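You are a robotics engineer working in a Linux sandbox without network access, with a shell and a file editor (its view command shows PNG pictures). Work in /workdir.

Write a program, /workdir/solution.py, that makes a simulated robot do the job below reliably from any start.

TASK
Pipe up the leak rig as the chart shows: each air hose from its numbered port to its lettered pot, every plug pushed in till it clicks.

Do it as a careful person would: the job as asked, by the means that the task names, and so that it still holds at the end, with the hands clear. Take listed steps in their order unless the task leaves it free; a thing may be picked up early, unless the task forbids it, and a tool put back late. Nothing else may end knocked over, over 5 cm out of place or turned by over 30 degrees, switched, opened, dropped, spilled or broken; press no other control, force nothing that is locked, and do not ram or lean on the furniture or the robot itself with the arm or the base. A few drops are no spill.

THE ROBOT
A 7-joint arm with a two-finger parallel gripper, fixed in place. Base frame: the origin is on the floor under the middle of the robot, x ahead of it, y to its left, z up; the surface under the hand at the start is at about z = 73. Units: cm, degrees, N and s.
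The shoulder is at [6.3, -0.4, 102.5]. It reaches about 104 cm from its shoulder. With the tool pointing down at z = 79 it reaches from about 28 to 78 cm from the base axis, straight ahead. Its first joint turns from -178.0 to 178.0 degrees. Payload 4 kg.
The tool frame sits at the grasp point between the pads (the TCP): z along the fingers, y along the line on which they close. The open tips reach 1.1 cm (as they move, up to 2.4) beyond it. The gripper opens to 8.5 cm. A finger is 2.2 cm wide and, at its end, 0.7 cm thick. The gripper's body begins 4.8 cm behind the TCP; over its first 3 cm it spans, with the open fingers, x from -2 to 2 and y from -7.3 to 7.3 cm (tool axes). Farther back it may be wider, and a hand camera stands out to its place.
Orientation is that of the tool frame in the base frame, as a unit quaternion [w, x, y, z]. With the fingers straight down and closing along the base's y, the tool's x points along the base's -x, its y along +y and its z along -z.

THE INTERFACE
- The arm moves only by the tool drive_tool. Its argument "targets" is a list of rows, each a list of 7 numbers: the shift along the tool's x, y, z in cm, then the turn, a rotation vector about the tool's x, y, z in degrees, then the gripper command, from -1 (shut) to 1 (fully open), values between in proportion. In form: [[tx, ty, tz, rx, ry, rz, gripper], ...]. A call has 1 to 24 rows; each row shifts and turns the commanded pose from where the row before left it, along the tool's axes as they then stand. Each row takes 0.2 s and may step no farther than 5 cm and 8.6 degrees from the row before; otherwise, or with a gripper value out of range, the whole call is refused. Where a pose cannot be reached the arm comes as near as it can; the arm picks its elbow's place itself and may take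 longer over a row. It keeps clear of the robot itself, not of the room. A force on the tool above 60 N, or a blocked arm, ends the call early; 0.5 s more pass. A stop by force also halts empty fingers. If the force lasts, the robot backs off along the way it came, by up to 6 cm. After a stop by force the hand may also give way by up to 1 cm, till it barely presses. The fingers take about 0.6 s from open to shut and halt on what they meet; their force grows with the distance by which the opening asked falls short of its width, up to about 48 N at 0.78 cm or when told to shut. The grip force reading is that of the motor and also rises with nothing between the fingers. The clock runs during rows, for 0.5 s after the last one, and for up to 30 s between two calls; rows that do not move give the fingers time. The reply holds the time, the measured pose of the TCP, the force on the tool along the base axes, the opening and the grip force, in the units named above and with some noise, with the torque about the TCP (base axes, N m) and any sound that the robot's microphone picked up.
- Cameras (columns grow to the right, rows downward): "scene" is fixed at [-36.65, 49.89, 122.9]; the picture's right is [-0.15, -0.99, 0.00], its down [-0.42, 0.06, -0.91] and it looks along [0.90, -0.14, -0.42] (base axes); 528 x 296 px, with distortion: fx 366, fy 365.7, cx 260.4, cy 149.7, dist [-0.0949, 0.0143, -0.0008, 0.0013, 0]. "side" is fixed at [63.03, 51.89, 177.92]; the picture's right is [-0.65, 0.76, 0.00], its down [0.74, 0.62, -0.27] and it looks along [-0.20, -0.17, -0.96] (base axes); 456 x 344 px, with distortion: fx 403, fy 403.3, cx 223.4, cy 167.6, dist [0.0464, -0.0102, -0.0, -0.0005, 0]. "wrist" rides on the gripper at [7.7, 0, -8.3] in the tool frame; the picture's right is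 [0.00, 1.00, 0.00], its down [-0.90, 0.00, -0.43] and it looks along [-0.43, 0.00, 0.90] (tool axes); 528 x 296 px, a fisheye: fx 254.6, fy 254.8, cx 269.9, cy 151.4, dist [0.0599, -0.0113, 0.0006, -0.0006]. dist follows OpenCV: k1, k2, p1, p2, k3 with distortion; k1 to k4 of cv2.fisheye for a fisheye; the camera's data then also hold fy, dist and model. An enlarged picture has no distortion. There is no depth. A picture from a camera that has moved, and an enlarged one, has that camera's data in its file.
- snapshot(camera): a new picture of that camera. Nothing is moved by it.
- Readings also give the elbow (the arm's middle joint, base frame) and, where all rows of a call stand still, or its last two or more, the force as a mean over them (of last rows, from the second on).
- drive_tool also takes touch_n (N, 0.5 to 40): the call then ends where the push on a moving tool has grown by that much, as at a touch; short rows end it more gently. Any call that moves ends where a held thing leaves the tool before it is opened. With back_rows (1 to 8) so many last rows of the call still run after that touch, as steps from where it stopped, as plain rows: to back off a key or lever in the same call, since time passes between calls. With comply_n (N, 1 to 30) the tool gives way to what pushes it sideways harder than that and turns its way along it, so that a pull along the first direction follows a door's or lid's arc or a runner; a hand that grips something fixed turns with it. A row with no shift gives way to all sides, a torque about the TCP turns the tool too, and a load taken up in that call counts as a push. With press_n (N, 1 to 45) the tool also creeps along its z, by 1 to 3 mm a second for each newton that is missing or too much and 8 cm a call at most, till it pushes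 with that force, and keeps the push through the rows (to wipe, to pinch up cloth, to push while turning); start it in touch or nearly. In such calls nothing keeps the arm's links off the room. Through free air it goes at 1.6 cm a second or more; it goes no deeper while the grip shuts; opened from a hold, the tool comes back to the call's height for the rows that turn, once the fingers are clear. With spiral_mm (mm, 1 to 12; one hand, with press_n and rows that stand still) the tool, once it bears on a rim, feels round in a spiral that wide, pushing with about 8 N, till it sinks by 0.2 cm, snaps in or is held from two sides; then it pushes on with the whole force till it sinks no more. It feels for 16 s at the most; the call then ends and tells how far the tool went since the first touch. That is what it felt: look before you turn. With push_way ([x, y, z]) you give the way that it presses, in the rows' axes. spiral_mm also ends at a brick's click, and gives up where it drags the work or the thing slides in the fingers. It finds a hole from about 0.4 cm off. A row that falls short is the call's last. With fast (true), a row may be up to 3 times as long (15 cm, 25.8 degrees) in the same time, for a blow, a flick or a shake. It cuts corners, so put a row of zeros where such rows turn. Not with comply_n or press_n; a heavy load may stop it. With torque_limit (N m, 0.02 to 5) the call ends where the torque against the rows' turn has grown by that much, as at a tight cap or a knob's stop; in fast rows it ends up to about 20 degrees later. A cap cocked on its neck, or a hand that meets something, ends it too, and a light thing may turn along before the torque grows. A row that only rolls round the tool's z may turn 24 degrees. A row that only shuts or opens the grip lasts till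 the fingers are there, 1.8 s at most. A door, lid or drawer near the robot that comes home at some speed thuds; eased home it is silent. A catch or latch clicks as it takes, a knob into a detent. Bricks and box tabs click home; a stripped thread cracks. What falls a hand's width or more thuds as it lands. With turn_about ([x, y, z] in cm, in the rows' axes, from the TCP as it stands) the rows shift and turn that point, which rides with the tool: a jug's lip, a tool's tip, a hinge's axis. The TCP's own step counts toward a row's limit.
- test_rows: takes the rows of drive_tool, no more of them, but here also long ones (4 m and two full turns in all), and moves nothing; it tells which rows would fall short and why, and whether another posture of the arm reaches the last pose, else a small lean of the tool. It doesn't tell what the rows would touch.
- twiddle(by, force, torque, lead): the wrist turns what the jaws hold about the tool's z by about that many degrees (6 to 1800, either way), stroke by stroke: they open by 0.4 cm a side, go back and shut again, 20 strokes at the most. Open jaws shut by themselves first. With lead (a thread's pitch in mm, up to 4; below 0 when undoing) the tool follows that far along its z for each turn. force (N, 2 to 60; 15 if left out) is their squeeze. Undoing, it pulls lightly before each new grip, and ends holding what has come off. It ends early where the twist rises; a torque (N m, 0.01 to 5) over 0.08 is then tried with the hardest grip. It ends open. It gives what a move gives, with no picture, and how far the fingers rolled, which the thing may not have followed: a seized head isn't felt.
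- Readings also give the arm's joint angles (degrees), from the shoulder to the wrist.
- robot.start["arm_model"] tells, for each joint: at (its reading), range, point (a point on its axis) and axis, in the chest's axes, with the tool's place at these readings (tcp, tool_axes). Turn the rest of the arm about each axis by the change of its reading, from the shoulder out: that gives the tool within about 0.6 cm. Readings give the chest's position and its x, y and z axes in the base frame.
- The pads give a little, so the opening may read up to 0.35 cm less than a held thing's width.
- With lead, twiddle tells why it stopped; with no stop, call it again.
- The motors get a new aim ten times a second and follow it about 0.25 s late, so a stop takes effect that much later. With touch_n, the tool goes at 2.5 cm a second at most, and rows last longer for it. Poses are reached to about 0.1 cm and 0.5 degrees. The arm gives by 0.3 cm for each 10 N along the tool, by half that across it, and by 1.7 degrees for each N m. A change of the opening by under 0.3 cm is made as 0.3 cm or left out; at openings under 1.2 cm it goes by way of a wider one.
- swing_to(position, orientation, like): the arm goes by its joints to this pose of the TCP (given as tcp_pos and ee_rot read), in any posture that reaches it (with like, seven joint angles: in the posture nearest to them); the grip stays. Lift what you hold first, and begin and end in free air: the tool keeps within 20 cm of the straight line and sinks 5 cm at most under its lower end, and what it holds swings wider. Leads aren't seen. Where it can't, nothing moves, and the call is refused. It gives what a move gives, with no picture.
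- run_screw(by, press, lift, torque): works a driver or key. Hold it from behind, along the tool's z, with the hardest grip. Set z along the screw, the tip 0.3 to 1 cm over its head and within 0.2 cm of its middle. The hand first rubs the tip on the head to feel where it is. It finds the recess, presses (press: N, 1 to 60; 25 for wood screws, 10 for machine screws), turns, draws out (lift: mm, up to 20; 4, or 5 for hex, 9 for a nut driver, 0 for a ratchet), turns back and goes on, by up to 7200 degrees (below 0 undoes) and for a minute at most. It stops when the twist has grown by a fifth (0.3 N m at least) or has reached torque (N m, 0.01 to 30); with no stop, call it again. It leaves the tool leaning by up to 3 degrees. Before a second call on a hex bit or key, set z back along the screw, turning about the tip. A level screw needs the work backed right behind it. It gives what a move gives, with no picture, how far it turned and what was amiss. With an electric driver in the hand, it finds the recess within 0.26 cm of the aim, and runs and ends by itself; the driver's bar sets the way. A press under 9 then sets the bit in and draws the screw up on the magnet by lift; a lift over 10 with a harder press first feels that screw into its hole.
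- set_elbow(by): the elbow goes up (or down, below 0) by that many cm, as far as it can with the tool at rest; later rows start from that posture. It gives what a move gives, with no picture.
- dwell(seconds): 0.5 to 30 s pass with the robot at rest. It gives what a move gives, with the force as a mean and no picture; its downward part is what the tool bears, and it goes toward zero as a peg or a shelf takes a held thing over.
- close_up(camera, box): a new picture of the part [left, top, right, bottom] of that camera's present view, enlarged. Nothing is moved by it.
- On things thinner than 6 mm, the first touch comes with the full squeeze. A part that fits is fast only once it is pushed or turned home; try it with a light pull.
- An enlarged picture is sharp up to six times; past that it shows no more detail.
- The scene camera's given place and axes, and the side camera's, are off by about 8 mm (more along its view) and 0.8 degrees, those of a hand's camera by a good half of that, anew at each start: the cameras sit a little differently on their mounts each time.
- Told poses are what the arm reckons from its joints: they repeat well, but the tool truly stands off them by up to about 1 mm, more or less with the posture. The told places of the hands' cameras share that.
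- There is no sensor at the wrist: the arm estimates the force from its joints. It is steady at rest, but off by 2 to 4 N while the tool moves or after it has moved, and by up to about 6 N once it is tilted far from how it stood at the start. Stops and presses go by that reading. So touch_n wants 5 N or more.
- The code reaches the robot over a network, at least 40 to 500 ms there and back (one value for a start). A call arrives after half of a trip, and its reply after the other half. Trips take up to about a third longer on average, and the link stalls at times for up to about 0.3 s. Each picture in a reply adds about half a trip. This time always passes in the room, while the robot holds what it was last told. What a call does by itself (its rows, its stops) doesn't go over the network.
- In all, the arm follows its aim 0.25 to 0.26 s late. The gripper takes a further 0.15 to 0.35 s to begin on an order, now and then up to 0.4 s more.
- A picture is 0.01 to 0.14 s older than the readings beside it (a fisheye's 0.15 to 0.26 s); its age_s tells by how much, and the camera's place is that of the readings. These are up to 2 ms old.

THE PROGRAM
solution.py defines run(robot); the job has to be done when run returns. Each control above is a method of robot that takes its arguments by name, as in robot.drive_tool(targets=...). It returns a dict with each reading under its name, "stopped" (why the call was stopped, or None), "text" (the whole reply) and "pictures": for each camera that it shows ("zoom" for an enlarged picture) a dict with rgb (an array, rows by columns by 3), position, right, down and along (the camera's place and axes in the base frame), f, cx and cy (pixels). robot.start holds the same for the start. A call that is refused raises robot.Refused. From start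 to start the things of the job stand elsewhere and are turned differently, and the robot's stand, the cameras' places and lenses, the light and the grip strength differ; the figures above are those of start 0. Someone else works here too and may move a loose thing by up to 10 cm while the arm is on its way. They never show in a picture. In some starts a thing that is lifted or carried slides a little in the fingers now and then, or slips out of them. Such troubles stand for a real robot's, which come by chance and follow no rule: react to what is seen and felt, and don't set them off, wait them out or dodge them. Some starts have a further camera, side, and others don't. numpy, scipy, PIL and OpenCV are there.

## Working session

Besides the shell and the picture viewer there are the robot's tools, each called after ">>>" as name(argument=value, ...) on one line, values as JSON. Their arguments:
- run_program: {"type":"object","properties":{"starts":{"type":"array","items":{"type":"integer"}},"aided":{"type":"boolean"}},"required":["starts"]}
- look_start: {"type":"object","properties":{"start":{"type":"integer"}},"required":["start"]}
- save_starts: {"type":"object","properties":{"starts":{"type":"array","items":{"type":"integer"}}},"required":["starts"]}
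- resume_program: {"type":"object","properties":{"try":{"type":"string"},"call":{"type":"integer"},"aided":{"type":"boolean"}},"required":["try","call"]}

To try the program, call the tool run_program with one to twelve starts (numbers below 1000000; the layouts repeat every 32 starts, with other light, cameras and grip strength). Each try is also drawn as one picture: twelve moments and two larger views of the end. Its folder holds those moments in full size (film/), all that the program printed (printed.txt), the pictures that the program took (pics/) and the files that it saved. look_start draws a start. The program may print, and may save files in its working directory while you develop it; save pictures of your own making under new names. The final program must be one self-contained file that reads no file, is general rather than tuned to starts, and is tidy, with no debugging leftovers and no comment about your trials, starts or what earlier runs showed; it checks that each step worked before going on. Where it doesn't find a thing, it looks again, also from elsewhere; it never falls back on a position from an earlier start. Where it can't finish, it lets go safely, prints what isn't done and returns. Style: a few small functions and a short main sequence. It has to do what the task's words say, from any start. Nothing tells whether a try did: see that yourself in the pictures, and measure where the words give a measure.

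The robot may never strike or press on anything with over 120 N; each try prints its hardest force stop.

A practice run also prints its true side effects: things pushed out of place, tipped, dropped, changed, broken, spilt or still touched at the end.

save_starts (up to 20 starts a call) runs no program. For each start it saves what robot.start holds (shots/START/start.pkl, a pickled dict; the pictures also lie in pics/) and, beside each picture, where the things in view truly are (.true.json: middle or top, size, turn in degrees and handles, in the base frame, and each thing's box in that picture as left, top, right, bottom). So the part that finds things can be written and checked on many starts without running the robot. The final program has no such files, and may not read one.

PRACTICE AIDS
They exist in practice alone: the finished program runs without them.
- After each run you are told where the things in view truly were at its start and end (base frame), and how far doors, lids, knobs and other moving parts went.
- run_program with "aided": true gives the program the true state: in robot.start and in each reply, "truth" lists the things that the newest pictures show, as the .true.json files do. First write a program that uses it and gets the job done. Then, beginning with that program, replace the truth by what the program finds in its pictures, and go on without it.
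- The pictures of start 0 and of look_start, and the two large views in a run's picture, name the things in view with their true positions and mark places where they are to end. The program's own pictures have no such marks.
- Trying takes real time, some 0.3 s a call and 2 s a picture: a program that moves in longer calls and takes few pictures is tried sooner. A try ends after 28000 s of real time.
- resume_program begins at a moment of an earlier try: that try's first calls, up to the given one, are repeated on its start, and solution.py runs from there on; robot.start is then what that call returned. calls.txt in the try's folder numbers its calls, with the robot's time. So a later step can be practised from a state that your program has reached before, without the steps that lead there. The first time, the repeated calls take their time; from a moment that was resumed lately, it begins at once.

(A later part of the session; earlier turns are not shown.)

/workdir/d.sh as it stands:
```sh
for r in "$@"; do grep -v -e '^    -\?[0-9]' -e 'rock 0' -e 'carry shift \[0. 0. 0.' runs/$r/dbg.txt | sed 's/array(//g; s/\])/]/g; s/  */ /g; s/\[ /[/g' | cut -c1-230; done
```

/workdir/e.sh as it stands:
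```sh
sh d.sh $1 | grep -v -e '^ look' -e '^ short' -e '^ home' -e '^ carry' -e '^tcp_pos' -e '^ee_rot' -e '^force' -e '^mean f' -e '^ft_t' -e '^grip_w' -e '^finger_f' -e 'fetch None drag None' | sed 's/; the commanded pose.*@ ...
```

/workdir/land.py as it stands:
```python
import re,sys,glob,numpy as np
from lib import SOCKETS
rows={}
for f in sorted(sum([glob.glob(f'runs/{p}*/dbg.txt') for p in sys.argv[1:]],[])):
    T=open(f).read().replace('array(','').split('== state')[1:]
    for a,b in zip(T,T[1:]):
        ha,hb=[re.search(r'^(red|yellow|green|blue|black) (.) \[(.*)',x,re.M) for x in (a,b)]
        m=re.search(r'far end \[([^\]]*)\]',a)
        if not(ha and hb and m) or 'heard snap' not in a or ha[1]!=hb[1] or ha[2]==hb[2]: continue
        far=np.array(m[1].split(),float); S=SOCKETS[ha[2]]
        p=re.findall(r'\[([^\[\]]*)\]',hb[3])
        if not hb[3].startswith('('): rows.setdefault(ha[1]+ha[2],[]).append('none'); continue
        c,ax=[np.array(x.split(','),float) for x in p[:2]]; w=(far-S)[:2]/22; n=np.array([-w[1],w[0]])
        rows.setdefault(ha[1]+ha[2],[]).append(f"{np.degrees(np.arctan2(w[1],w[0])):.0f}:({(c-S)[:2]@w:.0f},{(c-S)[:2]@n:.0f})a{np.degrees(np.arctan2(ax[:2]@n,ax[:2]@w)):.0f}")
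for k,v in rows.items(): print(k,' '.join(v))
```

```bash
cd /workdir; python3 land.py 030; grep -h TRACK runs/030_start{1,3,9}/dbg.txt | awk 'NF>1' | cut -c1-330; for r in 1 9; do echo; sh e.sh 030_start$r | grep -v -e TRACK -e '== state' -e 'heard snap' -e '^ lean' | cut -c1-150; done
```

```text
yellowD -31:(15,2)a-27 -22:(12,2)a-27 -22:(13,2)a-32 -30:(19,4)a-18 -38:(10,6)a-5
black5 22:(5,-2)a29 -15:(6,6)a88 23:(17,-0)a30 -15:(17,-1)a26 8:(13,8)a-9 7:(9,6)a-9
red1 142:(14,-10)a-67 158:(10,-4)a-3 150:(7,-2)a-2 173:(15,-5)a0 -180:(14,-4)a2 172:(20,-7)a-38
greenA 179:(15,-1)a-48 -165:(14,1)a-33 -180:(5,-0)a26 -180:(13,1)a43 -157:(6,2)a36 180:(10,-8)a10
blueE -53:(14,-3)a-46 -22:(8,-2)a-32 0:(13,6)a69 -22:(7,-1)a-36 -15:(6,-1)a-45
  TRACK (22,29)->(27,8,t4) (22,24)->(27,3,t2) (22,20)->(28,2,t10) (21,16)->(28,2,t16) (20,12)->(28,2,t19) (14,12)->(27,2,t6) (9,12)->(25,1,t69) (4,11)->(19,1,t69) (0,9)->(18,1,t76)
  TRACK (22,29)->(27,8,t5) (22,24)->(27,3,t4) (22,20)->(27,2,t15) (21,16)->(27,2,t21) (20,12)->(27,2,t27) (14,13)->(25,2,t48) (9,13)->(24,1,t61) (4,12)->(20,1,t67) (0,11)->(15,1,t69)
  TRACK (17,29)->(26,1,t5) (17,24)->(26,-3,t5) (17,20)->(25,-8,t5) (16,16)->(25,-12,t4) (15,11)->(24,-17,t4) (11,10)->(21,-16,t8) (7,9)->(24,-14,t1) (3,7)->(26,-12,t3) (0,5)->(27,-8,t12)
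  TRACK (21,29)->(27,2,t9) (22,29)->(30,4,t4) (23,29)->(30,6,t4) (23,29)->(28,7,t5) (22,29)->(25,7,t3) (22,24)->(25,2,t3) (22,20)->(25,2,t19) (21,16)->(26,2,t33) (20,12)->(24,1,t66) (14,12)->(23,1,t70) (9,13)->(20,1,t69) (4,12)->(19,1,t72) (0,11)->(15,1,t77)
  TRACK (22,29)->(15,6,t6) (22,24)->(14,2,t12) (22,20)->(14,2,t21) (21,16)->(13,2,t28) (20,12)->(16,2,t46) (14,12)->(16,1,t61) (9,12)->(16,1,t65) (4,11)->(16,1,t65) (0,9)->(16,1,t65)
  TRACK (22,29)->(27,8,t5) (22,24)->(26,3,t5) (22,20)->(26,2,t15) (21,16)->(26,2,t25) (20,12)->(26,2,t36) (14,12)->(26,1,t60) (9,13)->(22,1,t65) (4,12)->(17,1,t69) (0,11)->(13,1,t69)
  TRACK (17,29)->(28,2,t3) (17,24)->(24,-4,t9) (17,20)->(26,-8,t4) (16,15)->(22,-13,t9) (15,11)->(23,-17,t5) (11,10)->(17,-18,t8) (7,9)->(18,-18,t1) (3,7)->(17,-16,t5) (0,5)->(18,-14,t4)
  TRACK (22,29)->(27,8,t4) (22,24)->(26,2,t6) (22,20)->(27,2,t16) (21,16)->(28,2,t24) (20,12)->(28,2,t32) (14,12)->(26,2,t50) (9,13)->(25,1,t63) (4,12)->(21,1,t69) (0,11)->(14,1,t69)
  TRACK (22,29)->(27,7,t3) (22,24)->(29,3,t3) (22,20)->(26,2,t20) (21,16)->(26,2,t27) (20,12)->(26,2,t33) (14,12)->(25,2,t6) (9,12)->(25,1,t69) (4,10)->(23,1,t72) (0,9)->(21,1,t78)
  TRACK (22,29)->(23,6,t14) (22,24)->(24,2,t20) (22,20)->(24,2,t37) (21,16)->(25,2,t54) (20,12)->(31,1,t71) (14,13)->(27,1,t71) (9,13)->(20,1,t69) (4,12)->(18,1,t73) (0,11)->(13,1,t77)
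  TRACK (20,29)->(22,6,t6) (22,29)->(22,7,t5) (22,24)->(22,2,t6) (22,20)->(22,2,t21) (21,16)->(22,2,t30) (20,12)->(20,2,t52) (14,12)->(18,1,t65) (9,13)->(12,1,t65) (4,12)->(7,1,t68) (0,11)->(7,1,t71)

 !! other posture [26. 3. 0. 121. -30. 33. 56.] [36. 2. 10. 121. -31. 33. 58.]
rig [38.89 26.08 73.1 -44.43 -0.3 0.21 0.58 -0.14 0.01 -0.58] 68 0.009456063316293069 0.04189116339643523
yellow D [([19.48, -6.9 , 0.75], [-0.98, 0.22, 0.01], 1.0), ([20.41, -2.62, 0.74], [-0.98, 0.21, 0. ], 1.0)] (35, 3.4, -0.0, [0.8, -0.6], 1.0, 2.3, [-
yellow 2 [([19.81, 7.63, 0.99], [0.52, -0.81, -0.28], 1.0)] (66, 3.4, 0.13, [0.1, -1. ], 1.0, 4.1, [21., 58., 0., 68., 3., 64., -122.])
 !! refused swing_to it found no way there; nothing [93. 19. 38. 101. 18. 68. -117.] [111. 11. 59. 106. 15. 61. -152.]
 !! refused swing_to it found no way there; nothing [100. 15. 46. 103. 17. 65. -135.] [111. 11. 59. 106. 15. 61. -152.]
 !! refused swing_to it found no way there; nothing [102. 13. 48. 104. 17. 64. -144.] [111. 11. 59. 106. 15. 61. -152.]
black 5 [([-22.57, 13.59, 0.69], [1. , -0. , 0.01], 1.0), ([-22.55, 17.98, 0.71], [1. , -0. , 0.01], 1.0)] (42, 3.4, 0.0, [0.7, -0.7], 1.0, 2.3, [83.,
black C [([17.46, 0.24, 0.86], [0.62, 0.77, -0.15], 0.78)] None
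 fetch (105, 2.0, -0.25, [0., -1.], 0.9, 10.3, [7., 58., 0., 74., -15., 72., 8.]) drag None
 lay at [32.41 8.22 0.75] [0.93 0.37 0. ] 0.39217751477721147 [4.92 68.79 0.02 36.12 -7.58 89.94 -26.42]
black C [([19.1 , 3.43, 1.04], [0.39, 0.84, -0.37], 0.89)] (42, 2.6, -0.23, [0.4, -0.9], 1.0, 3.1, [23., 44., 22., 122., 73., -31., -75.])
red 1 [([-21.36, 1.23, 0.81], [1. , 0.07, -0. ], 1.0), ([-21.08, -3.14, 0.79], [1. , 0.07, -0.01], 1.0)] (35, 3.4, -0.0, [0.8, -0.6], 1.0, 2.8, [95., 
red B [([-16.75, 16.81, 0.68], [0.26, 0.97, -0.02], 1.0)] None
 fetch None drag (90, 3.4, -0.01, [0., -1.], 1.0, 2.5, [60., 49., 0., 90., -1., 41., -35.])
 lay at [-24.6 9.87 0.75] [-0.79 0.62 0. ] 1.8100451793404766 [65.86 46.96 0. 83.11 0.01 49.94 31.62]
 !! drive_tool stopped in row 3: the force on the tool changed by as much as was asked @ 529
red B [([-26.38, 14.19, 1. ], [-0.45, 0.82, -0.36], 0.98)] (28, 3.4, -0.01, [0.7, -0.8], 1.0, 1.8, [61., 49., -0., 119., 17., -29., -6.])
green A [([-24.23, 9.69, 0.8 ], [0.99, 0.11, 0. ], 0.99), ([-23.73, 5.39, 0.79], [0.99, 0.11, -0. ], 0.99)] (28, 3.4, -0.0, [0.9, -0.5], 1.0, 3.1, [93
green 3 [([-27.44, 14.43, 1.03], [-0.61, 0.7 , -0.37], 0.98)] (42, 3.4, -0.01, [0.4, -0.9], 1.0, 1.5, [74., 49., 20., 103., -80., 26., 97.])
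blue E [([24.92, 11.27, 0.73], [-0.92, -0.39, -0. ], 1.0), ([23.19, 15.31, 0.73], [-0.92, -0.39, -0. ], 1.0)] None
 fetch (90, 3.4, 0.0, [-0., -1.], 1.0, 1.2, [12., 62., -17., 59., 17., 60., 130.]) drag None
 lay at [33. 12. 0.75] [0.1 1. 0. ] 0.1969447773837255 [9.82 60.74 0. 52.28 -0.07 66.87 30.19]
blue E [([31.46, -3.48, 0.86], [0.21, 0.97, -0.09], 0.99)] (28, 3.4, -0.01, [0.8, -0.5], 1.0, 3.2, [-25., 60., 0., 126., 56., -60., 5.])
blue 4 [([18.49, -0.19, 0.69], [-0.16, -0.99, -0.01], 1.0)] (50, 2.0, 0.01, [0.6, -0.8], 1.0, 6.7, [31., 76., 31., 45., -16., 102., -154.])
FORCED no click
TROUBLE blue hose, socket 4: the plug did not click
 standing [-0.09 -0.01 -0.34] [0.04 -0.05 -1. ] 0.41
blue 4 [([5.91, -0.01, 5.31], [0.04, -0.05, -1. ], 0.41)] (28, 3.4, -0.06, [-0.5, -0.9], 1.0, 3.4, [52., 37., 0., 119., 59., 34., 52.])
TROUBLE all ten plugs are home

rig [42.52 43.9 73.06 -44.61 0.03 -0.44 0.28 0.03 -0.03 -0.35] 68 0.006594205468688002 0.02132389568281441
yellow D [([24.68, -2.47, 0.74], [-0.87, -0.5 , 0. ], 1.0), ([26.86, -6.28, 0.73], [-0.87, -0.5 , 0. ], 1.0)] (58, 3.4, 0.0, [0.5, -0.8], 1.0, 3.8, [9
yellow 2 [([17.7 , 11.98, 1.06], [0.67, -0.63, -0.39], 1.0)] None
 fetch (-75, 3.4, -0.01, [0.1, -1. ], 1.0, 5.2, [32., 68., -0., 43., -8., 66., 64.]) drag None
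 lay at [23.36 -0.51 0.75] [0.79 -0.61 0. ] 7.513942037454853 [32.93 55.56 -0.01 64.4 10.06 64.74 59.9 ]
yellow 2 [([17.59, 12.55, 1.2 ], [0.77, -0.48, -0.42], 1.0)] (66, 3.4, 0.01, [0., -1.], 1.0, 10.6, [35., 73., -0., 31., -1., 76., -111.])
black 5 [([-26.84, 18.79, 0.7 ], [0.97, 0.26, 0.01], 0.97), ([-25.7 , 15.76, 0.7 ], [0.96, 0.28, 0. ], 0.96)] None
 fetch (-105, 2.0, 0.24, [0.3, -1. ], 1.0, 3.4, [62., 74., -0., 33., -17., 60., 98.]) drag None
 lay at [33. -0. 0.75] [0.91 0.42 0. ] 1.6843961850755036 [15.25 67.44 -0. 38.35 -7.55 85.01 146.12]
black 5 [([32.82, 0.4 , 0.72], [0.77, 0.64, -0. ], 0.96)] (35, 3.4, -0.01, [0.8, -0.6], 1.0, 2.2, [35., 59., 0., 113., -44., -49., 6.])
black C [([20.4 , 6.61, 0.92], [0.99, -0.04, -0.15], 0.88)] (58, 3.4, 0.0, [0.4, -0.9], 1.0, 3.9, [43., 64., -0., 59., 27., 60., -105.])
red 1 [([-21.07, -3.07, 0.78], [0.89, 0.46, -0. ], 1.0), ([-19.06, -6.96, 0.77], [0.89, 0.46, -0. ], 1.0)] (35, 3.4, -0.0, [0.8, -0.6], 1.0, 2.6, [97.
red B [([-30.72, 9.48, 0.99], [-0.67, 0.7 , -0.24], 0.97)] (35, 3.4, 0.23, [0.7, -0.8], 1.0, 4.9, [92., 62., 34., 89., 61., -27., -58.])
TROUBLE red hose, socket B: the fingers closed to 0.27 cm instead of 1.5
red B [([-30.81, 11.39, 0.83], [-0.63, 0.77, -0.08], 0.82)] (42, 3.4, -0.01, [0.7, -0.7], 1.0, 9.3, [78., 61., 17., 84., 69., -24., -67.])
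green A [([-1.8 , 4.96, 2.16], [0.5 , 0.7 , -0.52], 0.69), ([-9.18, 9.87, 2.58], [-0.59, 0.45, -0.67], 0.43)] (50, 2.6, 0.68, [-0.1, -1. ], 0.7, 11.3,
 fetch (-60, 2.6, -0.33, [-0., -1.], 0.9, 7.7, [58., 71., 0., 36., 13., 87., 141.]) drag None
green 3 [([-22.21, 21.28, 0.72], [-0.99, -0.17, 0. ], 0.99)] None
 fetch None drag (90, 2.0, 0.39, [-0., -1.], 0.9, 2.9, [63., 72., -0., 39., 6., 46., 75.])
 lay at [-23.39 1.76 0.75] [-0.71 -0.7 0. ] 7.005434094224807 [70.77 59.88 -0.01 53.83 0.01 66.29 109.23]
green 3 [([-21.01, 7.55, 0.76], [-0.25, -0.97, -0.01], 0.98)] None
 fetch (90, 3.4, 0.13, [-0., -1.], 1.0, 1.6, [64., 66., -0., 49., -7., 61., 150.]) drag None
 lay at [-27.66 -2.45 0.75] [-0.71 -0.7 0. ] 7.006095424014478 [75.79 57.55 -0.01 59.54 -0.19 62.95 104.29]
green 3 [([-21.42, 9.19, 0.84], [-0.35, -0.94, -0.05], 0.97)] None
 fetch (-90, 3.4, -0.01, [0.1, -1. ], 1.0, 4.0, [68., 71., -0., 36., 2., 70., -43.]) drag None
 lay at [-27.66 -2.45 0.75] [-0.51 -0.86 0. ] 6.881165319947863 [75.87 57.81 -0.01 59.5 -0.01 62.69 -60.87]
green 3 [([-21.13, 7.99, 0.86], [-0.29, -0.95, -0.09], 0.99)] None
 fetch (-90, 3.4, -0.01, [0.1, -1. ], 1.0, 7.2, [68., 67., -0., 47., 3., 62., -41.]) drag (-110, 3.4, -0.01, [0.2, -1. ], 1.0, 0.8, [69., 67., -0., 48
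 lay at [-23.39 1.76 0.75] [-0.97 -0.25 0. ] 6.595560627067839 [79.96 66.08 -0. 43.9 19.2 77.79 -115.34]
green 3 [([-22.54, 5.37, 1.01], [-0.27, -0.92, -0.29], 1.0)] (66, 3.4, 0.13, [0.1, -1. ], 1.0, 4.9, [64., 70., -0., 38., -10., 73., 151.])
FORCED no click
TROUBLE green hose, socket 3: the plug did not click
 standing [-0.04 0.08 -0.08] [-0.01 -0.06 -1. ] 0.58
green 3 [([-0.04, 0.08, 5.57], [-0.01, -0.06, -1. ], 0.58)] (35, 2.6, 0.03, [-0.5, -0.8], 1.0, 2.8, [58., 41., 23., 114., 82., -28., 113.])
blue E [([23.93, 4.35, 0.79], [-0.99, -0.17, 0. ], 1.0), ([23.29, 8.37, 0.78], [-0.98, -0.2 , 0. ], 1.0)] (58, 2.0, 0.12, [0.5, -0.8], 1.0, 5.8, [14.,
blue 4 [([17.84, 9.93, 1.03], [0.48, -0.83, -0.27], 0.93)] None
 fetch (-105, 2.6, -0.24, [-0., -1.], 0.8, 9.6, [19., 65., -0., 61., -41., 57., 80.]) drag (-90, 3.4, -0.5, [0., -1.], 0.4, 8.6, [10., 77., 0., 61., -
 lay at [32.27 4.44 0.75] [0.92 -0.39 0. ] 6.3364276655944005 [14.44 65.12 -0.01 44.27 -16.66 73.61 103.21]
blue 4 [([17.79, 10.07, 1.32], [0.43, -0.78, -0.46], 0.92)] (58, 2.0, 0.01, [0., -1.], 1.0, 14.9, [36., 72., -0., 32., 2., 79., -142.])
 fetch (-75, 2.6, -0.01, [0.2, -1. ], 1.0, 9.4, [30., 61., -0., 60., -12., 51., 51.]) drag None
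 !! other posture [-0. 33. -44. 108. 21. 0. -160.] [0. 33. -44. 108. 11. 1. -150.]
FORCED no click
TROUBLE blue hose, socket 4: the plug did not click
 standing [-0.1 0.04 0.01] [0. -0.07 -1. ] 0.41
blue 4 [([5.9 , 0.04, 5.66], [0. , -0.07, -1. ], 0.41)] (35, 3.4, 0.01, [-0., -1.], 0.9, 2.6, [55., 40., 23., 115., 80., -23., 109.])
TROUBLE all ten plugs are home
```

```bash
cd /workdir && ls && cat build.sh && wc -l src/*.py lib.py solution.py
```

```text
ax.py
build.sh
cal1.py
chk_cal.py
chk_col.py
chk_plan.py
chk_plug.py
close.pkl
d.sh
dev.py
e.sh
e1.py
e2.py
e3.py
e4.py
e5.py
e6.py
e7.py
ed.py
feas.py
full.py
g1.py
g2.py
geo.py
k1.py
kin.py
land.py
lg.py
lib.py
lib0.py
lib1.py
m2.py
mkres.py
mont.py
old
pics
pushes.py
runs
shape.py
shape2.py
shots
show.py
solution.py
src
start0
t1.py
t10.py
t11.py
t12.py
t2.py
t3.py
t5.py
t6.py
t7.py
t8.py
t9.py
tcarry.py
tcarry2.py
tplan.py
track.py
v
v1.py
cd /workdir; cat src/a_base.py src/b_arm.py src/c_see.py src/d_plan.py src/e_act.py > full.py
grep -v '^ *note(' full.py > lib.py; cat full.py src/z_dbg.py $@ > solution.py; python3 -c "import solution, lib"
   281 src/a_base.py
   187 src/b_arm.py
   485 src/c_see.py
   181 src/d_plan.py
   358 src/e_act.py
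    18 src/t_e1.py
    12 src/t_e2.py
    20 src/t_e3.py
     8 src/t_film.py
    22 src/t_force.py
     3 src/t_one.py
     1 src/t_p.py
     1 src/t_res.py
    33 src/t_survey.py
    75 src/z_dbg.py
  1480 lib.py
  1589 solution.py
  4754 total
```

```bash
cd /workdir && cat src/a_base.py src/b_arm.py
```

```text
"""Pipe up the leak rig as its chart shows, using the wrist camera.  Units: cm, degrees, N."""
from collections import namedtuple
from contextlib import suppress
from functools import cached_property
from itertools import product

import cv2
import numpy as np
from scipy.linalg import block_diag
from scipy.optimize import least_squares
from scipy.sparse.csgraph import connected_components
from scipy.spatial import ConvexHull, cKDTree
from scipy.spatial.transform import Rotation

UP = np.array([0.0, 0.0, 1.0])
COLOURS = ("red", "yellow", "green", "blue", "black")

# The rig, in its own frame: origin on the table under port 3, x along the ports, y toward the pots.
SOCKETS = {name: np.array([6.0 * (i - 2), y, z])
           for names, y, z in (("12345", 0.0, 4.05), ("ABCDE", 13.0, 6.05)) for i, name in enumerate(names)}
# Its solid parts stand on the table: x, y, half length, half width, rounding, height.
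RIG_PARTS = [(0, 6, 15.7, 10.9, 0, 0.8), (0, -1, 14, 2.8, 0, 4.05), (14.7, 5, 1.2, 3, 0.4, 2.6),
             (16.5, 27, 0, 20, 0.45, 1.0),
             *[(x, y, 0, 0, 0.7, 1.4) for x in (-14.5, 14.5) for y in (-3.8, 15.8)],
             *[(*SOCKETS[pot][:2], 0, 0, 2.5, 6.05) for pot in "ABCDE"]]

# The chart's board, in its own frame: origin at the middle of its foot, x along it, y up its slope.
CHART_LEAN, CHART_HALF, CHART_TOP, CHART_DEPTH = 30.0, 21.0, 30.6, 19.3
CHART_DOTS = {name: (-17.6 + 4.825 * i, y)
              for names, y in (("12345", 8.2), ("ABCDE", 20.6)) for i, name in enumerate(names)}

# A plug, along its axis from its middle toward its nose.
TIP, FRONT, BACK, TAIL = 2.3, 1.1, -1.6, -2.3
BARREL_RADIUS, NOSE_RADIUS, HOSE_RADIUS = 0.75, 0.33, 0.22
SEATED_HEIGHT = 4.4   # over its socket, with the stiff foot of its hose

CAMERA_AT, CAMERA_TILT = np.array([7.7, 0.0, -8.3]), 25.5
FULL_OPENING = 8.5
MAST = np.array([-7.5, 19.5])   # a part of the robot's own stand
FINGER_CORNERS = np.array([[-1.1, 0, 2.35], [1.1, 0, 2.35]])   # when shut on a plug

Plug = namedtuple("Plug", "colour centre axis quality")
Hold = namedtuple("Hold", "centre axis")   # a plug's pose in the tool frame
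Grasp = namedtuple("Grasp", "plug hold opening out tool q cost")
Insertion = namedtuple("Insertion", "lean q cost")


class Trouble(Exception):
    """A step did not work."""


# ---------------------------------------------------------------- geometry

def norm(v):
    return np.linalg.norm(v, axis=-1)


def unit(v):
    return v / np.maximum(norm(v), 1e-9)[..., None]


def across(v, axis):
    """The part of v at right angles to a unit axis."""
    return v - axis * np.sum(v * axis, axis=-1, keepdims=True)


def frame(z, x):
    """Axes (as columns) with the given z, and x as near to the given one as can be."""
    z = unit(z)
    z, x = np.broadcast_arrays(z, unit(across(x, z)))
    return np.stack([x, np.cross(z, x), z], axis=-1)


def heading(degrees):
    angle = np.radians(degrees)
    return np.stack([np.cos(angle), np.sin(angle), np.zeros_like(angle)], axis=-1)


def bearing(v):
    return np.degrees(np.arctan2(v[..., 1], v[..., 0]))


def turn(rotvec):
    """The rotation matrix of a rotation vector in degrees."""
    return Rotation.from_rotvec(rotvec, degrees=True).as_matrix()


def turn_between(start, goal):
    """The rotation vector, in degrees about the axes of start, that leads to goal."""
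    return Rotation.from_matrix(start.T @ goal).as_rotvec(degrees=True)


def grid(*ranges):
    """All combinations of the given values, one to a row."""
    return np.stack(np.meshgrid(*ranges, indexing="ij"), axis=-1).reshape(-1, len(ranges)).astype(float)


def bend(path, errors):
    """Shift a path of postures smoothly, with its ends fixed, till their errors are small."""
    start, each = path[1:-1], np.eye(len(path))[:, 1:-1]
    ties = np.kron(np.vstack([0.1 * np.diff(each, axis=0), 0.03 * each]), np.eye(7))

    def shifted(shift):
        return start + shift.reshape(start.shape)

    def slopes(shift):
        nudged = np.stack([errors(shifted(shift) + nudge) for nudge in 0.1 * np.eye(8, 7)], axis=-1)
        return np.vstack([block_diag(*(nudged[..., :7] - nudged[..., 7:]) / 0.1), ties])
    fit = least_squares(lambda shift: np.append(errors(shifted(shift)), ties @ shift), np.zeros(start.size), slopes,
                        x_scale=40, ftol=1e-3, max_nfev=50)
    return np.vstack([path[0], shifted(fit.x), path[-1]])


def hand_spheres(opening):
    """The hand as spheres (x, y, z, radius) in the tool frame."""
    y = opening / 2
    half = [*[(x, y + 0.33, z, 0.33) for x in (-0.78, 0, 0.78) for z in (2.02, 1.2, 0.4, -0.4, -1.1)],
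            *[(x, y + 0.85, z, 0.5) for x in (-0.6, 0.6) for z in (1.3, 0.3, -0.7)],
            *[(x, y + out, -2.3, 1.0) for x in (-0.4, 0.4) for out in (1.0, 2.1)],
            (0, y / 2 + 1.3, -4.7, 1.7), (0, y / 2 + 3.4, -4.7, 1.7), (0, 1.6, -7.0, 2.0), (0, 4.7, -7.3, 2.0),
            (0, 2.3, -10, 2.3), (-4.2, 0.6, -9.7, 1.5), (-4.2, 0.6, -11.3, 1.5), (5.6, 2.6, -15.5, 2.4)]
    middle = [(8.2, 0, -10, 2.0), (6, 0, -12.5, 1.6), (0, 0, -12.5, 3.9), (0, 0, -17, 4.4),
              (0, 0, -22, 4.6), (0, 0, -27, 5.0), (0, 0, -31, 5.5)]
    return np.vstack([half, np.array(half) * [1, -1, 1, 1], middle])


class Chain:
    """The arm's kinematics, for many postures at once."""

    SWIVELS = (-70, -50, -30, -15, 0, 15, 30, 50, 70)

    def __init__(self, start):
        model, chest = start["arm_model"], np.array(start["chest axes"]).T
        self.rest = np.array(model["at"])
        self.low, self.high = np.array(model["range"]).T
        self.points = np.array(model["point"]) @ chest.T + start["chest position"]
        self.axes = unit(np.array(model["axis"]) @ chest.T)
        self.tcp = chest @ model["tcp"] + start["chest position"]
        self.tool = chest @ np.array(model["tool_axes"]).T
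        tcp, self.upright_tool, joints, axes = (value[0] for value in self.forward(np.zeros((1, 7))))
        self.shoulder = np.append(joints[0, :2], joints[1, 2])
        self.upper, self.fore, self.hand = np.diff([*joints[1::2, 2], tcp[2]])
        self.signs = np.sign(axes.sum(axis=1))

    def forward(self, q):
        """The TCP, the tool's axes, and each joint's point and axis."""
        rotation, shift, joints, axes = np.tile(np.eye(3), (len(q), 1, 1)), 0.0, [], []
        for angle, point, axis in zip((q - self.rest).T, self.points, self.axes):
            joints.append(rotation @ point + shift)
            axes.append(rotation @ axis)
            rotation = rotation @ turn(np.outer(angle, axis))
            shift = joints[-1] - rotation @ point
        return rotation @ self.tcp + shift, rotation @ self.tool, np.stack(joints, 1), np.stack(axes, 1)

    def rough_postures(self, tcp, tool, swivel, flip):
        """The closed-form solution for an arm without sideways offsets."""
        reach = tcp - self.hand * tool[..., 2] - self.shoulder
        length, along = norm(reach), unit(reach)
        cosine = (self.upper ** 2 + length ** 2 - self.fore ** 2) / (2 * self.upper * length)
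        cosine = np.clip(cosine, -0.999, 0.999)[:, None]
        out = np.einsum("nij,nj->ni", turn(along * swivel[:, None]), unit(across(UP, along)))
        upper = frame(along * cosine + out * np.sqrt(1 - cosine ** 2), -out)
        fore = np.einsum("nij,ni->nj", upper, reach) - self.upper * UP
        bend = np.degrees(np.arctan2(fore[:, 0], fore[:, 2]))
        wrist = (upper @ turn(np.outer(bend, [0, 1, 0]))).transpose(0, 2, 1) @ tool @ self.upright_tool.T

        def angles(m, mirrored):
            sign = np.where(mirrored, -1.0, 1.0)
            return np.degrees([np.arctan2(sign * m[:, 1, 2], sign * m[:, 0, 2]),
                               sign * np.arccos(np.clip(m[:, 2, 2], -1, 1)),
                               np.arctan2(sign * m[:, 2, 1], -sign * m[:, 2, 0])]).T
        backward = np.sum(upper[:, :2, 2] * along[:, :2], axis=1) < 0
        return np.column_stack([angles(upper, backward), bend, angles(wrist, flip)]) * self.signs

    def refine(self, q, tcp, tool, pull=0.0, steps=4):
        """Newton steps that bring the tool to a pose, and the error that is left.

        With a pull, the joints stay near to where they began and the tool's direction gives way."""
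        start, scale = q, 5 if pull else 30
        for _ in range(steps):
            at, axes_at, joints, axes = self.forward(q)
            rotation = Rotation.from_matrix(tool @ axes_at.transpose(0, 2, 1)).as_rotvec()
            error = np.hstack([(tcp - at) / scale, rotation])
            jacobian = np.concatenate([np.cross(axes, at[:, None] - joints) / scale, axes], axis=2)
            gram = jacobian @ jacobian.transpose(0, 2, 1) + (pull + 1e-3) * np.eye(7)
            step = np.linalg.solve(gram, jacobian @ error[..., None] - pull * np.radians(q - start)[..., None])
            q = np.clip(q + np.degrees(step[..., 0]).clip(-12, 12), self.low + 3, self.high - 3)
        return q, norm(tcp - at) + 30 * norm(rotation)

    def stretch(self, tcp, tool):
        """How far the wrist is from the shoulder, as a share of the arm's length."""
        return norm(tcp - self.hand * tool[..., 2] - self.shoulder) / (self.upper + self.fore)

    def within_reach(self, tcp, tool):
        """The place nearest to this one for which the arm need not be quite straight."""
        reach = tcp - self.hand * tool[..., 2] - self.shoulder
        return tcp - reach * max(0, 1 - 0.975 / self.stretch(tcp, tool))

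    def near_mast(self, q):
        """How far the upper arm, the forearm and the hand are within the room that the robot keeps round its mast."""
        tcp, _, joints, _ = self.forward(q)
        ends = np.concatenate([joints[:, 1::2], tcp[:, None]], axis=1)[..., :2]
        return np.clip([10, 14, 14] - norm(np.linspace(ends[:, :-1], ends[:, 1:], 9) - MAST).min(axis=0), 0, None)

    def postures(self, tcp, tool):
        """Postures that reach the poses: the pose's index, the joint angles and how awkward they are."""
        index, swivel, flip = grid(range(len(tcp)), self.SWIVELS, (0, 1)).T
        index = index.astype(int)
        tcp, tool = tcp[index], tool[index]
        q = self.rough_postures(tcp, tool, swivel, flip > 0)
        q, error = self.refine(q, tcp, tool)
        room = np.minimum(q - self.low, self.high - q)
        room[:, 3] = np.minimum(q[:, 3] - 12, room[:, 3])
        awkward = (np.sum(np.clip(1 - room / 25, 0, 1) ** 2, axis=1) * 3 + (swivel / 70) ** 2
                   + np.clip(1 - np.abs(q[:, 5]) / 25, 0, 1) + np.clip(np.abs(q[:, 4]) / 60 - 1.5, 0, 2)
                   + 0.6 * self.near_mast(q).max(axis=1))
        good = (error < 0.1) & (room.min(axis=1) > 4)
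        return index[good], q[good], awkward[good]


# ---------------------------------------------------------------- what stands on the table

class Bench:
    """What is known of the rig, the chart and the hoses."""

    def __init__(self, table):
        self.origin, self.axes = UP * table, np.eye(3)
        self.found = False
        self.chart = None       # origin and axes of the board
        self.seated = {}        # socket name -> colour
        self.unclicked = {}     # colour -> the socket in which a plug of it was left short of its click
        self.hoses = {}         # colour -> points seen on that hose
        self.last_seen = {}     # colour -> where a loose plug of it was
        self.tried = []         # where plugs were reached for since the last click
        self.edges = None       # half planes round the part of the table that is known

    def world(self, points):
        return np.asarray(points, float) @ self.axes.T + self.origin

    def local(self, points):
        return (points - self.origin) @ self.axes

    def socket(self, name):
        return self.world(SOCKETS[name])

    def inland(self, points):
        """How far the points are within the part of the table that is known."""
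        return -(points[..., :2] @ self.edges[:, :2].T + self.edges[:, 2]).max(axis=-1)

    def distance(self, points, table=True):
        """How far the points are from the table, the rig, the seated plugs and the chart."""
        x, y, z = np.moveaxis(self.local(points).astype(np.float32), -1, 0)
        nearest = z if table else np.inf
        plugs = [(*SOCKETS[name][:2], 0, 0, BARREL_RADIUS, SOCKETS[name][2] + SEATED_HEIGHT) for name in self.seated]
        for px, py, half_x, half_y, rounding, top in (RIG_PARTS if self.found else []) + plugs:
            out_x, out_y = np.abs(x - px) - half_x, np.abs(y - py) - half_y
            side = np.hypot(out_x.clip(0), out_y.clip(0)) + np.maximum(out_x, out_y).clip(None, 0) - rounding
            gap = np.hypot(side.clip(0), (z - top).clip(0)) + np.maximum(side, z - top).clip(None, 0)
            nearest = np.minimum(nearest, gap)
        top = CHART_TOP * np.cos(np.radians(CHART_LEAN))
        if self.chart is None:
            return np.minimum(nearest, z - top)
        offset, axes = points - self.chart[0], self.chart[1]
        behind = offset @ np.cross(UP, axes[:, 0])
        faces = [offset @ axes[:, 2], np.abs(offset @ axes[:, 0]) - CHART_HALF, z - top, behind - CHART_DEPTH]
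        return np.minimum(nearest, np.max(faces, axis=0) - 0.7)

    def brushing(self, centres, radii, soft):
        """How deep the spheres reach into the soft points, summed over the last axis."""
        if not len(soft):
            return np.zeros(centres.shape[:-2])
        gap = cKDTree(soft).query(centres, distance_upper_bound=radii.max() + 1)[0]
        return np.clip(radii - gap, 0, 1.5).sum(axis=-1)

    def soft(self, without=None):
        return np.vstack([np.empty((0, 3)), *[points for colour, points in self.hoses.items() if colour != without]])


def placed(spheres, tcp, tool):
    """The centres of tool-frame spheres at each of the poses."""
    return spheres[:, :3] @ np.swapaxes(tool, -1, -2) + tcp[..., None, :]


# ---------------------------------------------------------------- moving

class Arm:
    """Moves the robot, and keeps the pose and the opening last asked of it."""

    def __init__(self, robot, bench):
        self.robot, self.bench, self.chain = robot, bench, Chain(robot.start)
        self.opening = min(robot.start["grip_width"], FULL_OPENING)
        self.camera_error = np.zeros(6)
        self.heard, self.trail, self.gripped = "", [], FULL_OPENING
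        self.take(robot.start)
        self.aim = self.tcp, self.tool

    def take(self, reply):
        self.reply = reply
        self.tcp, self.q = np.array(reply["tcp_pos"]), np.array(reply["joint angles"])
        self.tool = Rotation.from_quat(np.roll(reply["ee_rot"], -1)).as_matrix()
        self.force = np.array(reply.get("mean force", reply["force"]))
        self.width = reply["grip_width"]
        self.heard += str(reply.get("heard", ""))

    def holding(self):
        return abs(self.width - self.gripped) < 0.6 * self.gripped

    def line(self, tcp, tool=None, opening=None, still=0, **options):
        """Go straight to a pose; tell whether nothing stopped the move."""
        start, start_tool = self.aim
        tool = start_tool if tool is None else tool
        self.opening = self.opening if opening is None else opening
        rotation, grip = turn_between(start_tool, tool), self.opening / FULL_OPENING * 2 - 1
        count = int(max(norm(tcp - start) / 1.5, norm(rotation) / 6)) + 1
        rows = [[*(tcp - start) @ start_tool @ turn(rotation * i / count) / count, *rotation / count, grip]
                for i in range(count)] + [[0, 0, 0, 0, 0, 0, grip]] * still
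        for first in range(0, len(rows), 24):
            self.take(self.robot.drive_tool(targets=np.array(rows[first:first + 24], float).tolist(), **options))
            if self.reply["stopped"] or "out of reach" in self.reply["text"]:
                self.aim = self.tcp, self.tool
                return False
        self.aim = tcp, tool
        return True

    def grip(self, opening):
        self.line(self.aim[0], opening=opening, still=2)

    def swing(self, q, splits=2):
        """Go straight through joint space, in hops short enough for the robot to keep to that way."""
        count = int(np.abs(q - self.q).max() / 60) + 1
        hops = np.linspace(self.q, q, count + 1)[1:]
        if self.room(hops).min() < -0.3:
            raise Trouble("the arm would touch something on its way")
        for hop, tcp, tool in zip(hops, *self.chain.forward(hops)[:2]):
            orientation = np.roll(Rotation.from_matrix(tool).as_quat(), 1)
            try:
                self.take(self.robot.swing_to(position=tcp.tolist(), orientation=orientation.tolist(),
                                              like=hop.tolist()))
            except self.robot.Refused as refusal:
                if splits:
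                    self.swing((self.q + hop) / 2, splits - 1)
                    self.swing(hop, splits - 1)
                elif not self.line(tcp, tool) or norm(self.tcp - tcp) > 2:
                    raise Trouble(f"the arm can't go there: {refusal}") from refusal
            self.aim = (self.tcp, self.tool) if self.reply["stopped"] else (tcp, tool)
            if self.reply["stopped"]:
                raise Trouble(f"a swing was stopped: {self.reply['stopped']}")

    def spheres(self, q):
        """The hand and the forearm as spheres: their centres in each posture, and their radii."""
        tcp, tool, joints, _ = self.chain.forward(q)
        hand = hand_spheres(max(self.opening, self.width))
        part = np.linspace(0, 0.8, 5)[:, None]
        forearm = joints[:, None, 3] * (1 - part) + joints[:, None, 5] * part
        return np.concatenate([placed(hand, tcp, tool), forearm], axis=1), np.append(hand[:, 3], [6.0] * len(part))

    def room(self, q, part=slice(None)):
        """How far the hand and the forearm, or a part of their spheres, are from solid things."""
        centres, radii = self.spheres(q)
        return (self.bench.distance(centres[:, part]) - radii[part]).min(axis=1)

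    def hazard(self, q, margin):
        """A cost for coming within the margin of solid things, and lesser ones for hoses and the mast."""
        centres, radii = self.spheres(q)
        lack = np.clip(margin - (self.bench.distance(centres) - radii).min(axis=1), 0, None)
        brushed = self.bench.brushing(centres, radii + margin, self.bench.soft())
        return 20 * lack + 0.3 * brushed + self.chain.near_mast(q).max(axis=1)

    def effort(self, q, start=None):
        return norm((q - (self.q if start is None else start)) * [1.5, 1.5, 1, 1, 0.8, 0.8, 0.6]) / 100

    def travel(self, q):
        """Go to a posture through free air, by a detour if the straight way is not clear."""
        def cost(vias):
            path = np.concatenate([np.linspace(self.q, vias, 14)[1:], np.linspace(vias, q, 14)[1:-1]])
            return self.hazard(path.reshape(-1, 7), 2.0).reshape(len(path), -1)
        vias = (self.q + q)[None] / 2
        allowed = self.hazard(np.array([self.q, q]), 2.0).max() + 0.2
        if cost(vias).max() > allowed:
            scatter = np.random.default_rng(0).normal(size=(200, 7)) * np.linspace(8, 40, 200)[:, None]
            vias = np.clip(vias + scatter, self.chain.low + 10, self.chain.high - 10)
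            hazards = cost(vias)
            best = np.argmin(hazards.sum(axis=0) + self.effort(vias) + self.effort(vias, q))
            if hazards[:, best].max() > allowed + 20:
                raise Trouble("no clear way for the arm")
            self.swing(vias[best])
        self.swing(q)

    def best_posture(self, tcp, tool, costs=0.0, margin=2.0):
        """Of several poses, the index of the easiest one to go to, its posture and its cost; or None."""
        tcp, tool = np.reshape(tcp, (-1, 3)), np.reshape(tool, (-1, 3, 3))
        index, q, awkward = self.chain.postures(tcp, tool)
        if not len(q):
            return None
        hazard = self.hazard(q, margin) if margin else 100.0 * (self.room(q, slice(-8, None)) < 1)
        total = np.broadcast_to(costs, len(tcp))[index] + awkward + self.effort(q) + hazard
        total[hazard > 20] = np.inf
        best = np.argmin(total)
        return (index[best], q[best], total[best]) if np.isfinite(total[best]) else None

    def carrying_path(self, hold, places, shares, goal):
        """Postures that take the held plug through the places while they turn, by those shares, into the goal."""
        knots, steps = np.arange(len(places) + 1), np.linspace(0, len(places), 4 * len(places) + 1)
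        corners = np.vstack([self.tcp + self.tool @ hold.centre, places])
        way = np.array([np.interp(steps, knots, line) for line in corners.T]).T[1:-1]
        blend = self.q + np.outer(np.interp(steps, knots, [0, *shares]), goal - self.q)
        upright = self.chain.forward(blend[1:-1])[1].transpose(0, 2, 1)

        def errors(q):
            (tcp, tool, _, _), (centres, radii) = self.chain.forward(q), self.spheres(q)
            return np.hstack([tcp + tool @ hold.centre - way, 5 * Rotation.from_matrix(tool @ upright).as_rotvec(),
                              0.7 * (q - q.clip(self.chain.low + 9, self.chain.high - 9)), self.chain.near_mast(q),
                              2 * norm(np.clip(1.5 + radii - self.bench.distance(centres), 0, None))[:, None]])
        path = bend(blend, errors)
        note("  carry", "miss", norm(errors(path[1:-1])[:, :3]).max().round(1), "room", self.room(path[1:-1]).min().round(1), "mast", self.chain.near_mast(path).max().round(1), "jump", np.abs(np.diff(path, axis=0)).max().round())
        if self.room(path[1:-1]).min() < 0.3 or norm(errors(path[1:-1])[:, :3]).max() > 5:
            raise Trouble("no clear way to carry the plug")
        return path

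    def carry(self, *way):
        """Follow the carrying path, minding the grip and the pull of the hose."""
        path, at_rest = self.carrying_path(*way), self.force
        for i in range(1, len(path)):
            if i % 2 == 0 or np.abs(path[i + 1] - self.q).max() > 35:
                self.trail.append(self.q)
                self.swing(path[i])
                if not self.holding():
                    raise Trouble("the plug slipped out of the fingers")
                if norm(self.force - at_rest) > 16:
                    raise Trouble("the hose caught on something")

    def picture(self, box):
        self.take(self.robot.dwell(seconds=0.7))
        zoom = self.robot.close_up(camera="wrist", box=[float(edge) for edge in box])["pictures"]["zoom"]
        return View(zoom, self.tcp, self.tool, self.width).corrected(self.camera_error)

    def picture_at(self, point, field):
        """A picture of the field (a radius) round a point near the fingers."""
        lens = self.robot.start["pictures"]["wrist"]
        local = ((point - self.tcp) @ self.tool - CAMERA_AT) @ turn([0, -CAMERA_TILT, 0])
        middle = [lens["cx"], lens["cy"]] + lens["f"] * np.arctan2([local[1], -local[0]], local[2])
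        half = lens["f"] * np.arctan2(field, norm(local))
        middle = np.clip(middle, half, np.array(lens["rgb"].shape[1::-1]) - half - 1)
        return self.picture([*(middle - half), *(middle + half)])

    def look(self, target, direction, distance, field, roll=None):
        """A picture of the field (a radius) round the target, from about that direction; or None."""
        swerves = np.vstack([np.zeros(3), heading(np.arange(0, 360, 60)) * 0.2])
        choice = grid(np.arange(0, 360, 30), range(len(swerves)), (0, 7, 14))
        along = unit(unit(direction) + swerves[choice[:, 1].astype(int)])
        tool = frame(along, heading(choice[:, 0])) @ turn([0, CAMERA_TILT, 0])
        tcp = target - along * (distance + choice[:, 2:]) - tool @ CAMERA_AT
        costs = 2.0 * (choice[:, 1] > 0) + choice[:, 2] / 4
        if roll is not None:
            costs = costs + 4 * (1 - heading(choice[:, 0]) @ heading(roll))
        for _ in range(3):
            best = self.best_posture(tcp, tool, costs, margin=3.0)
            if best is None:
                break
            try:
                self.travel(best[1])
            except Trouble:
                costs[np.abs(choice[:, 0] - choice[best[0], 0]) < 45] = np.inf
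                continue
            lens = self.robot.start["pictures"]["wrist"]
            half = min(135, lens["f"] * np.arctan2(field, distance + choice[best[0], 2]))
            return self.picture([lens["cx"] - half, lens["cy"] - half, lens["cx"] + half, lens["cy"] + half])
        return None
```

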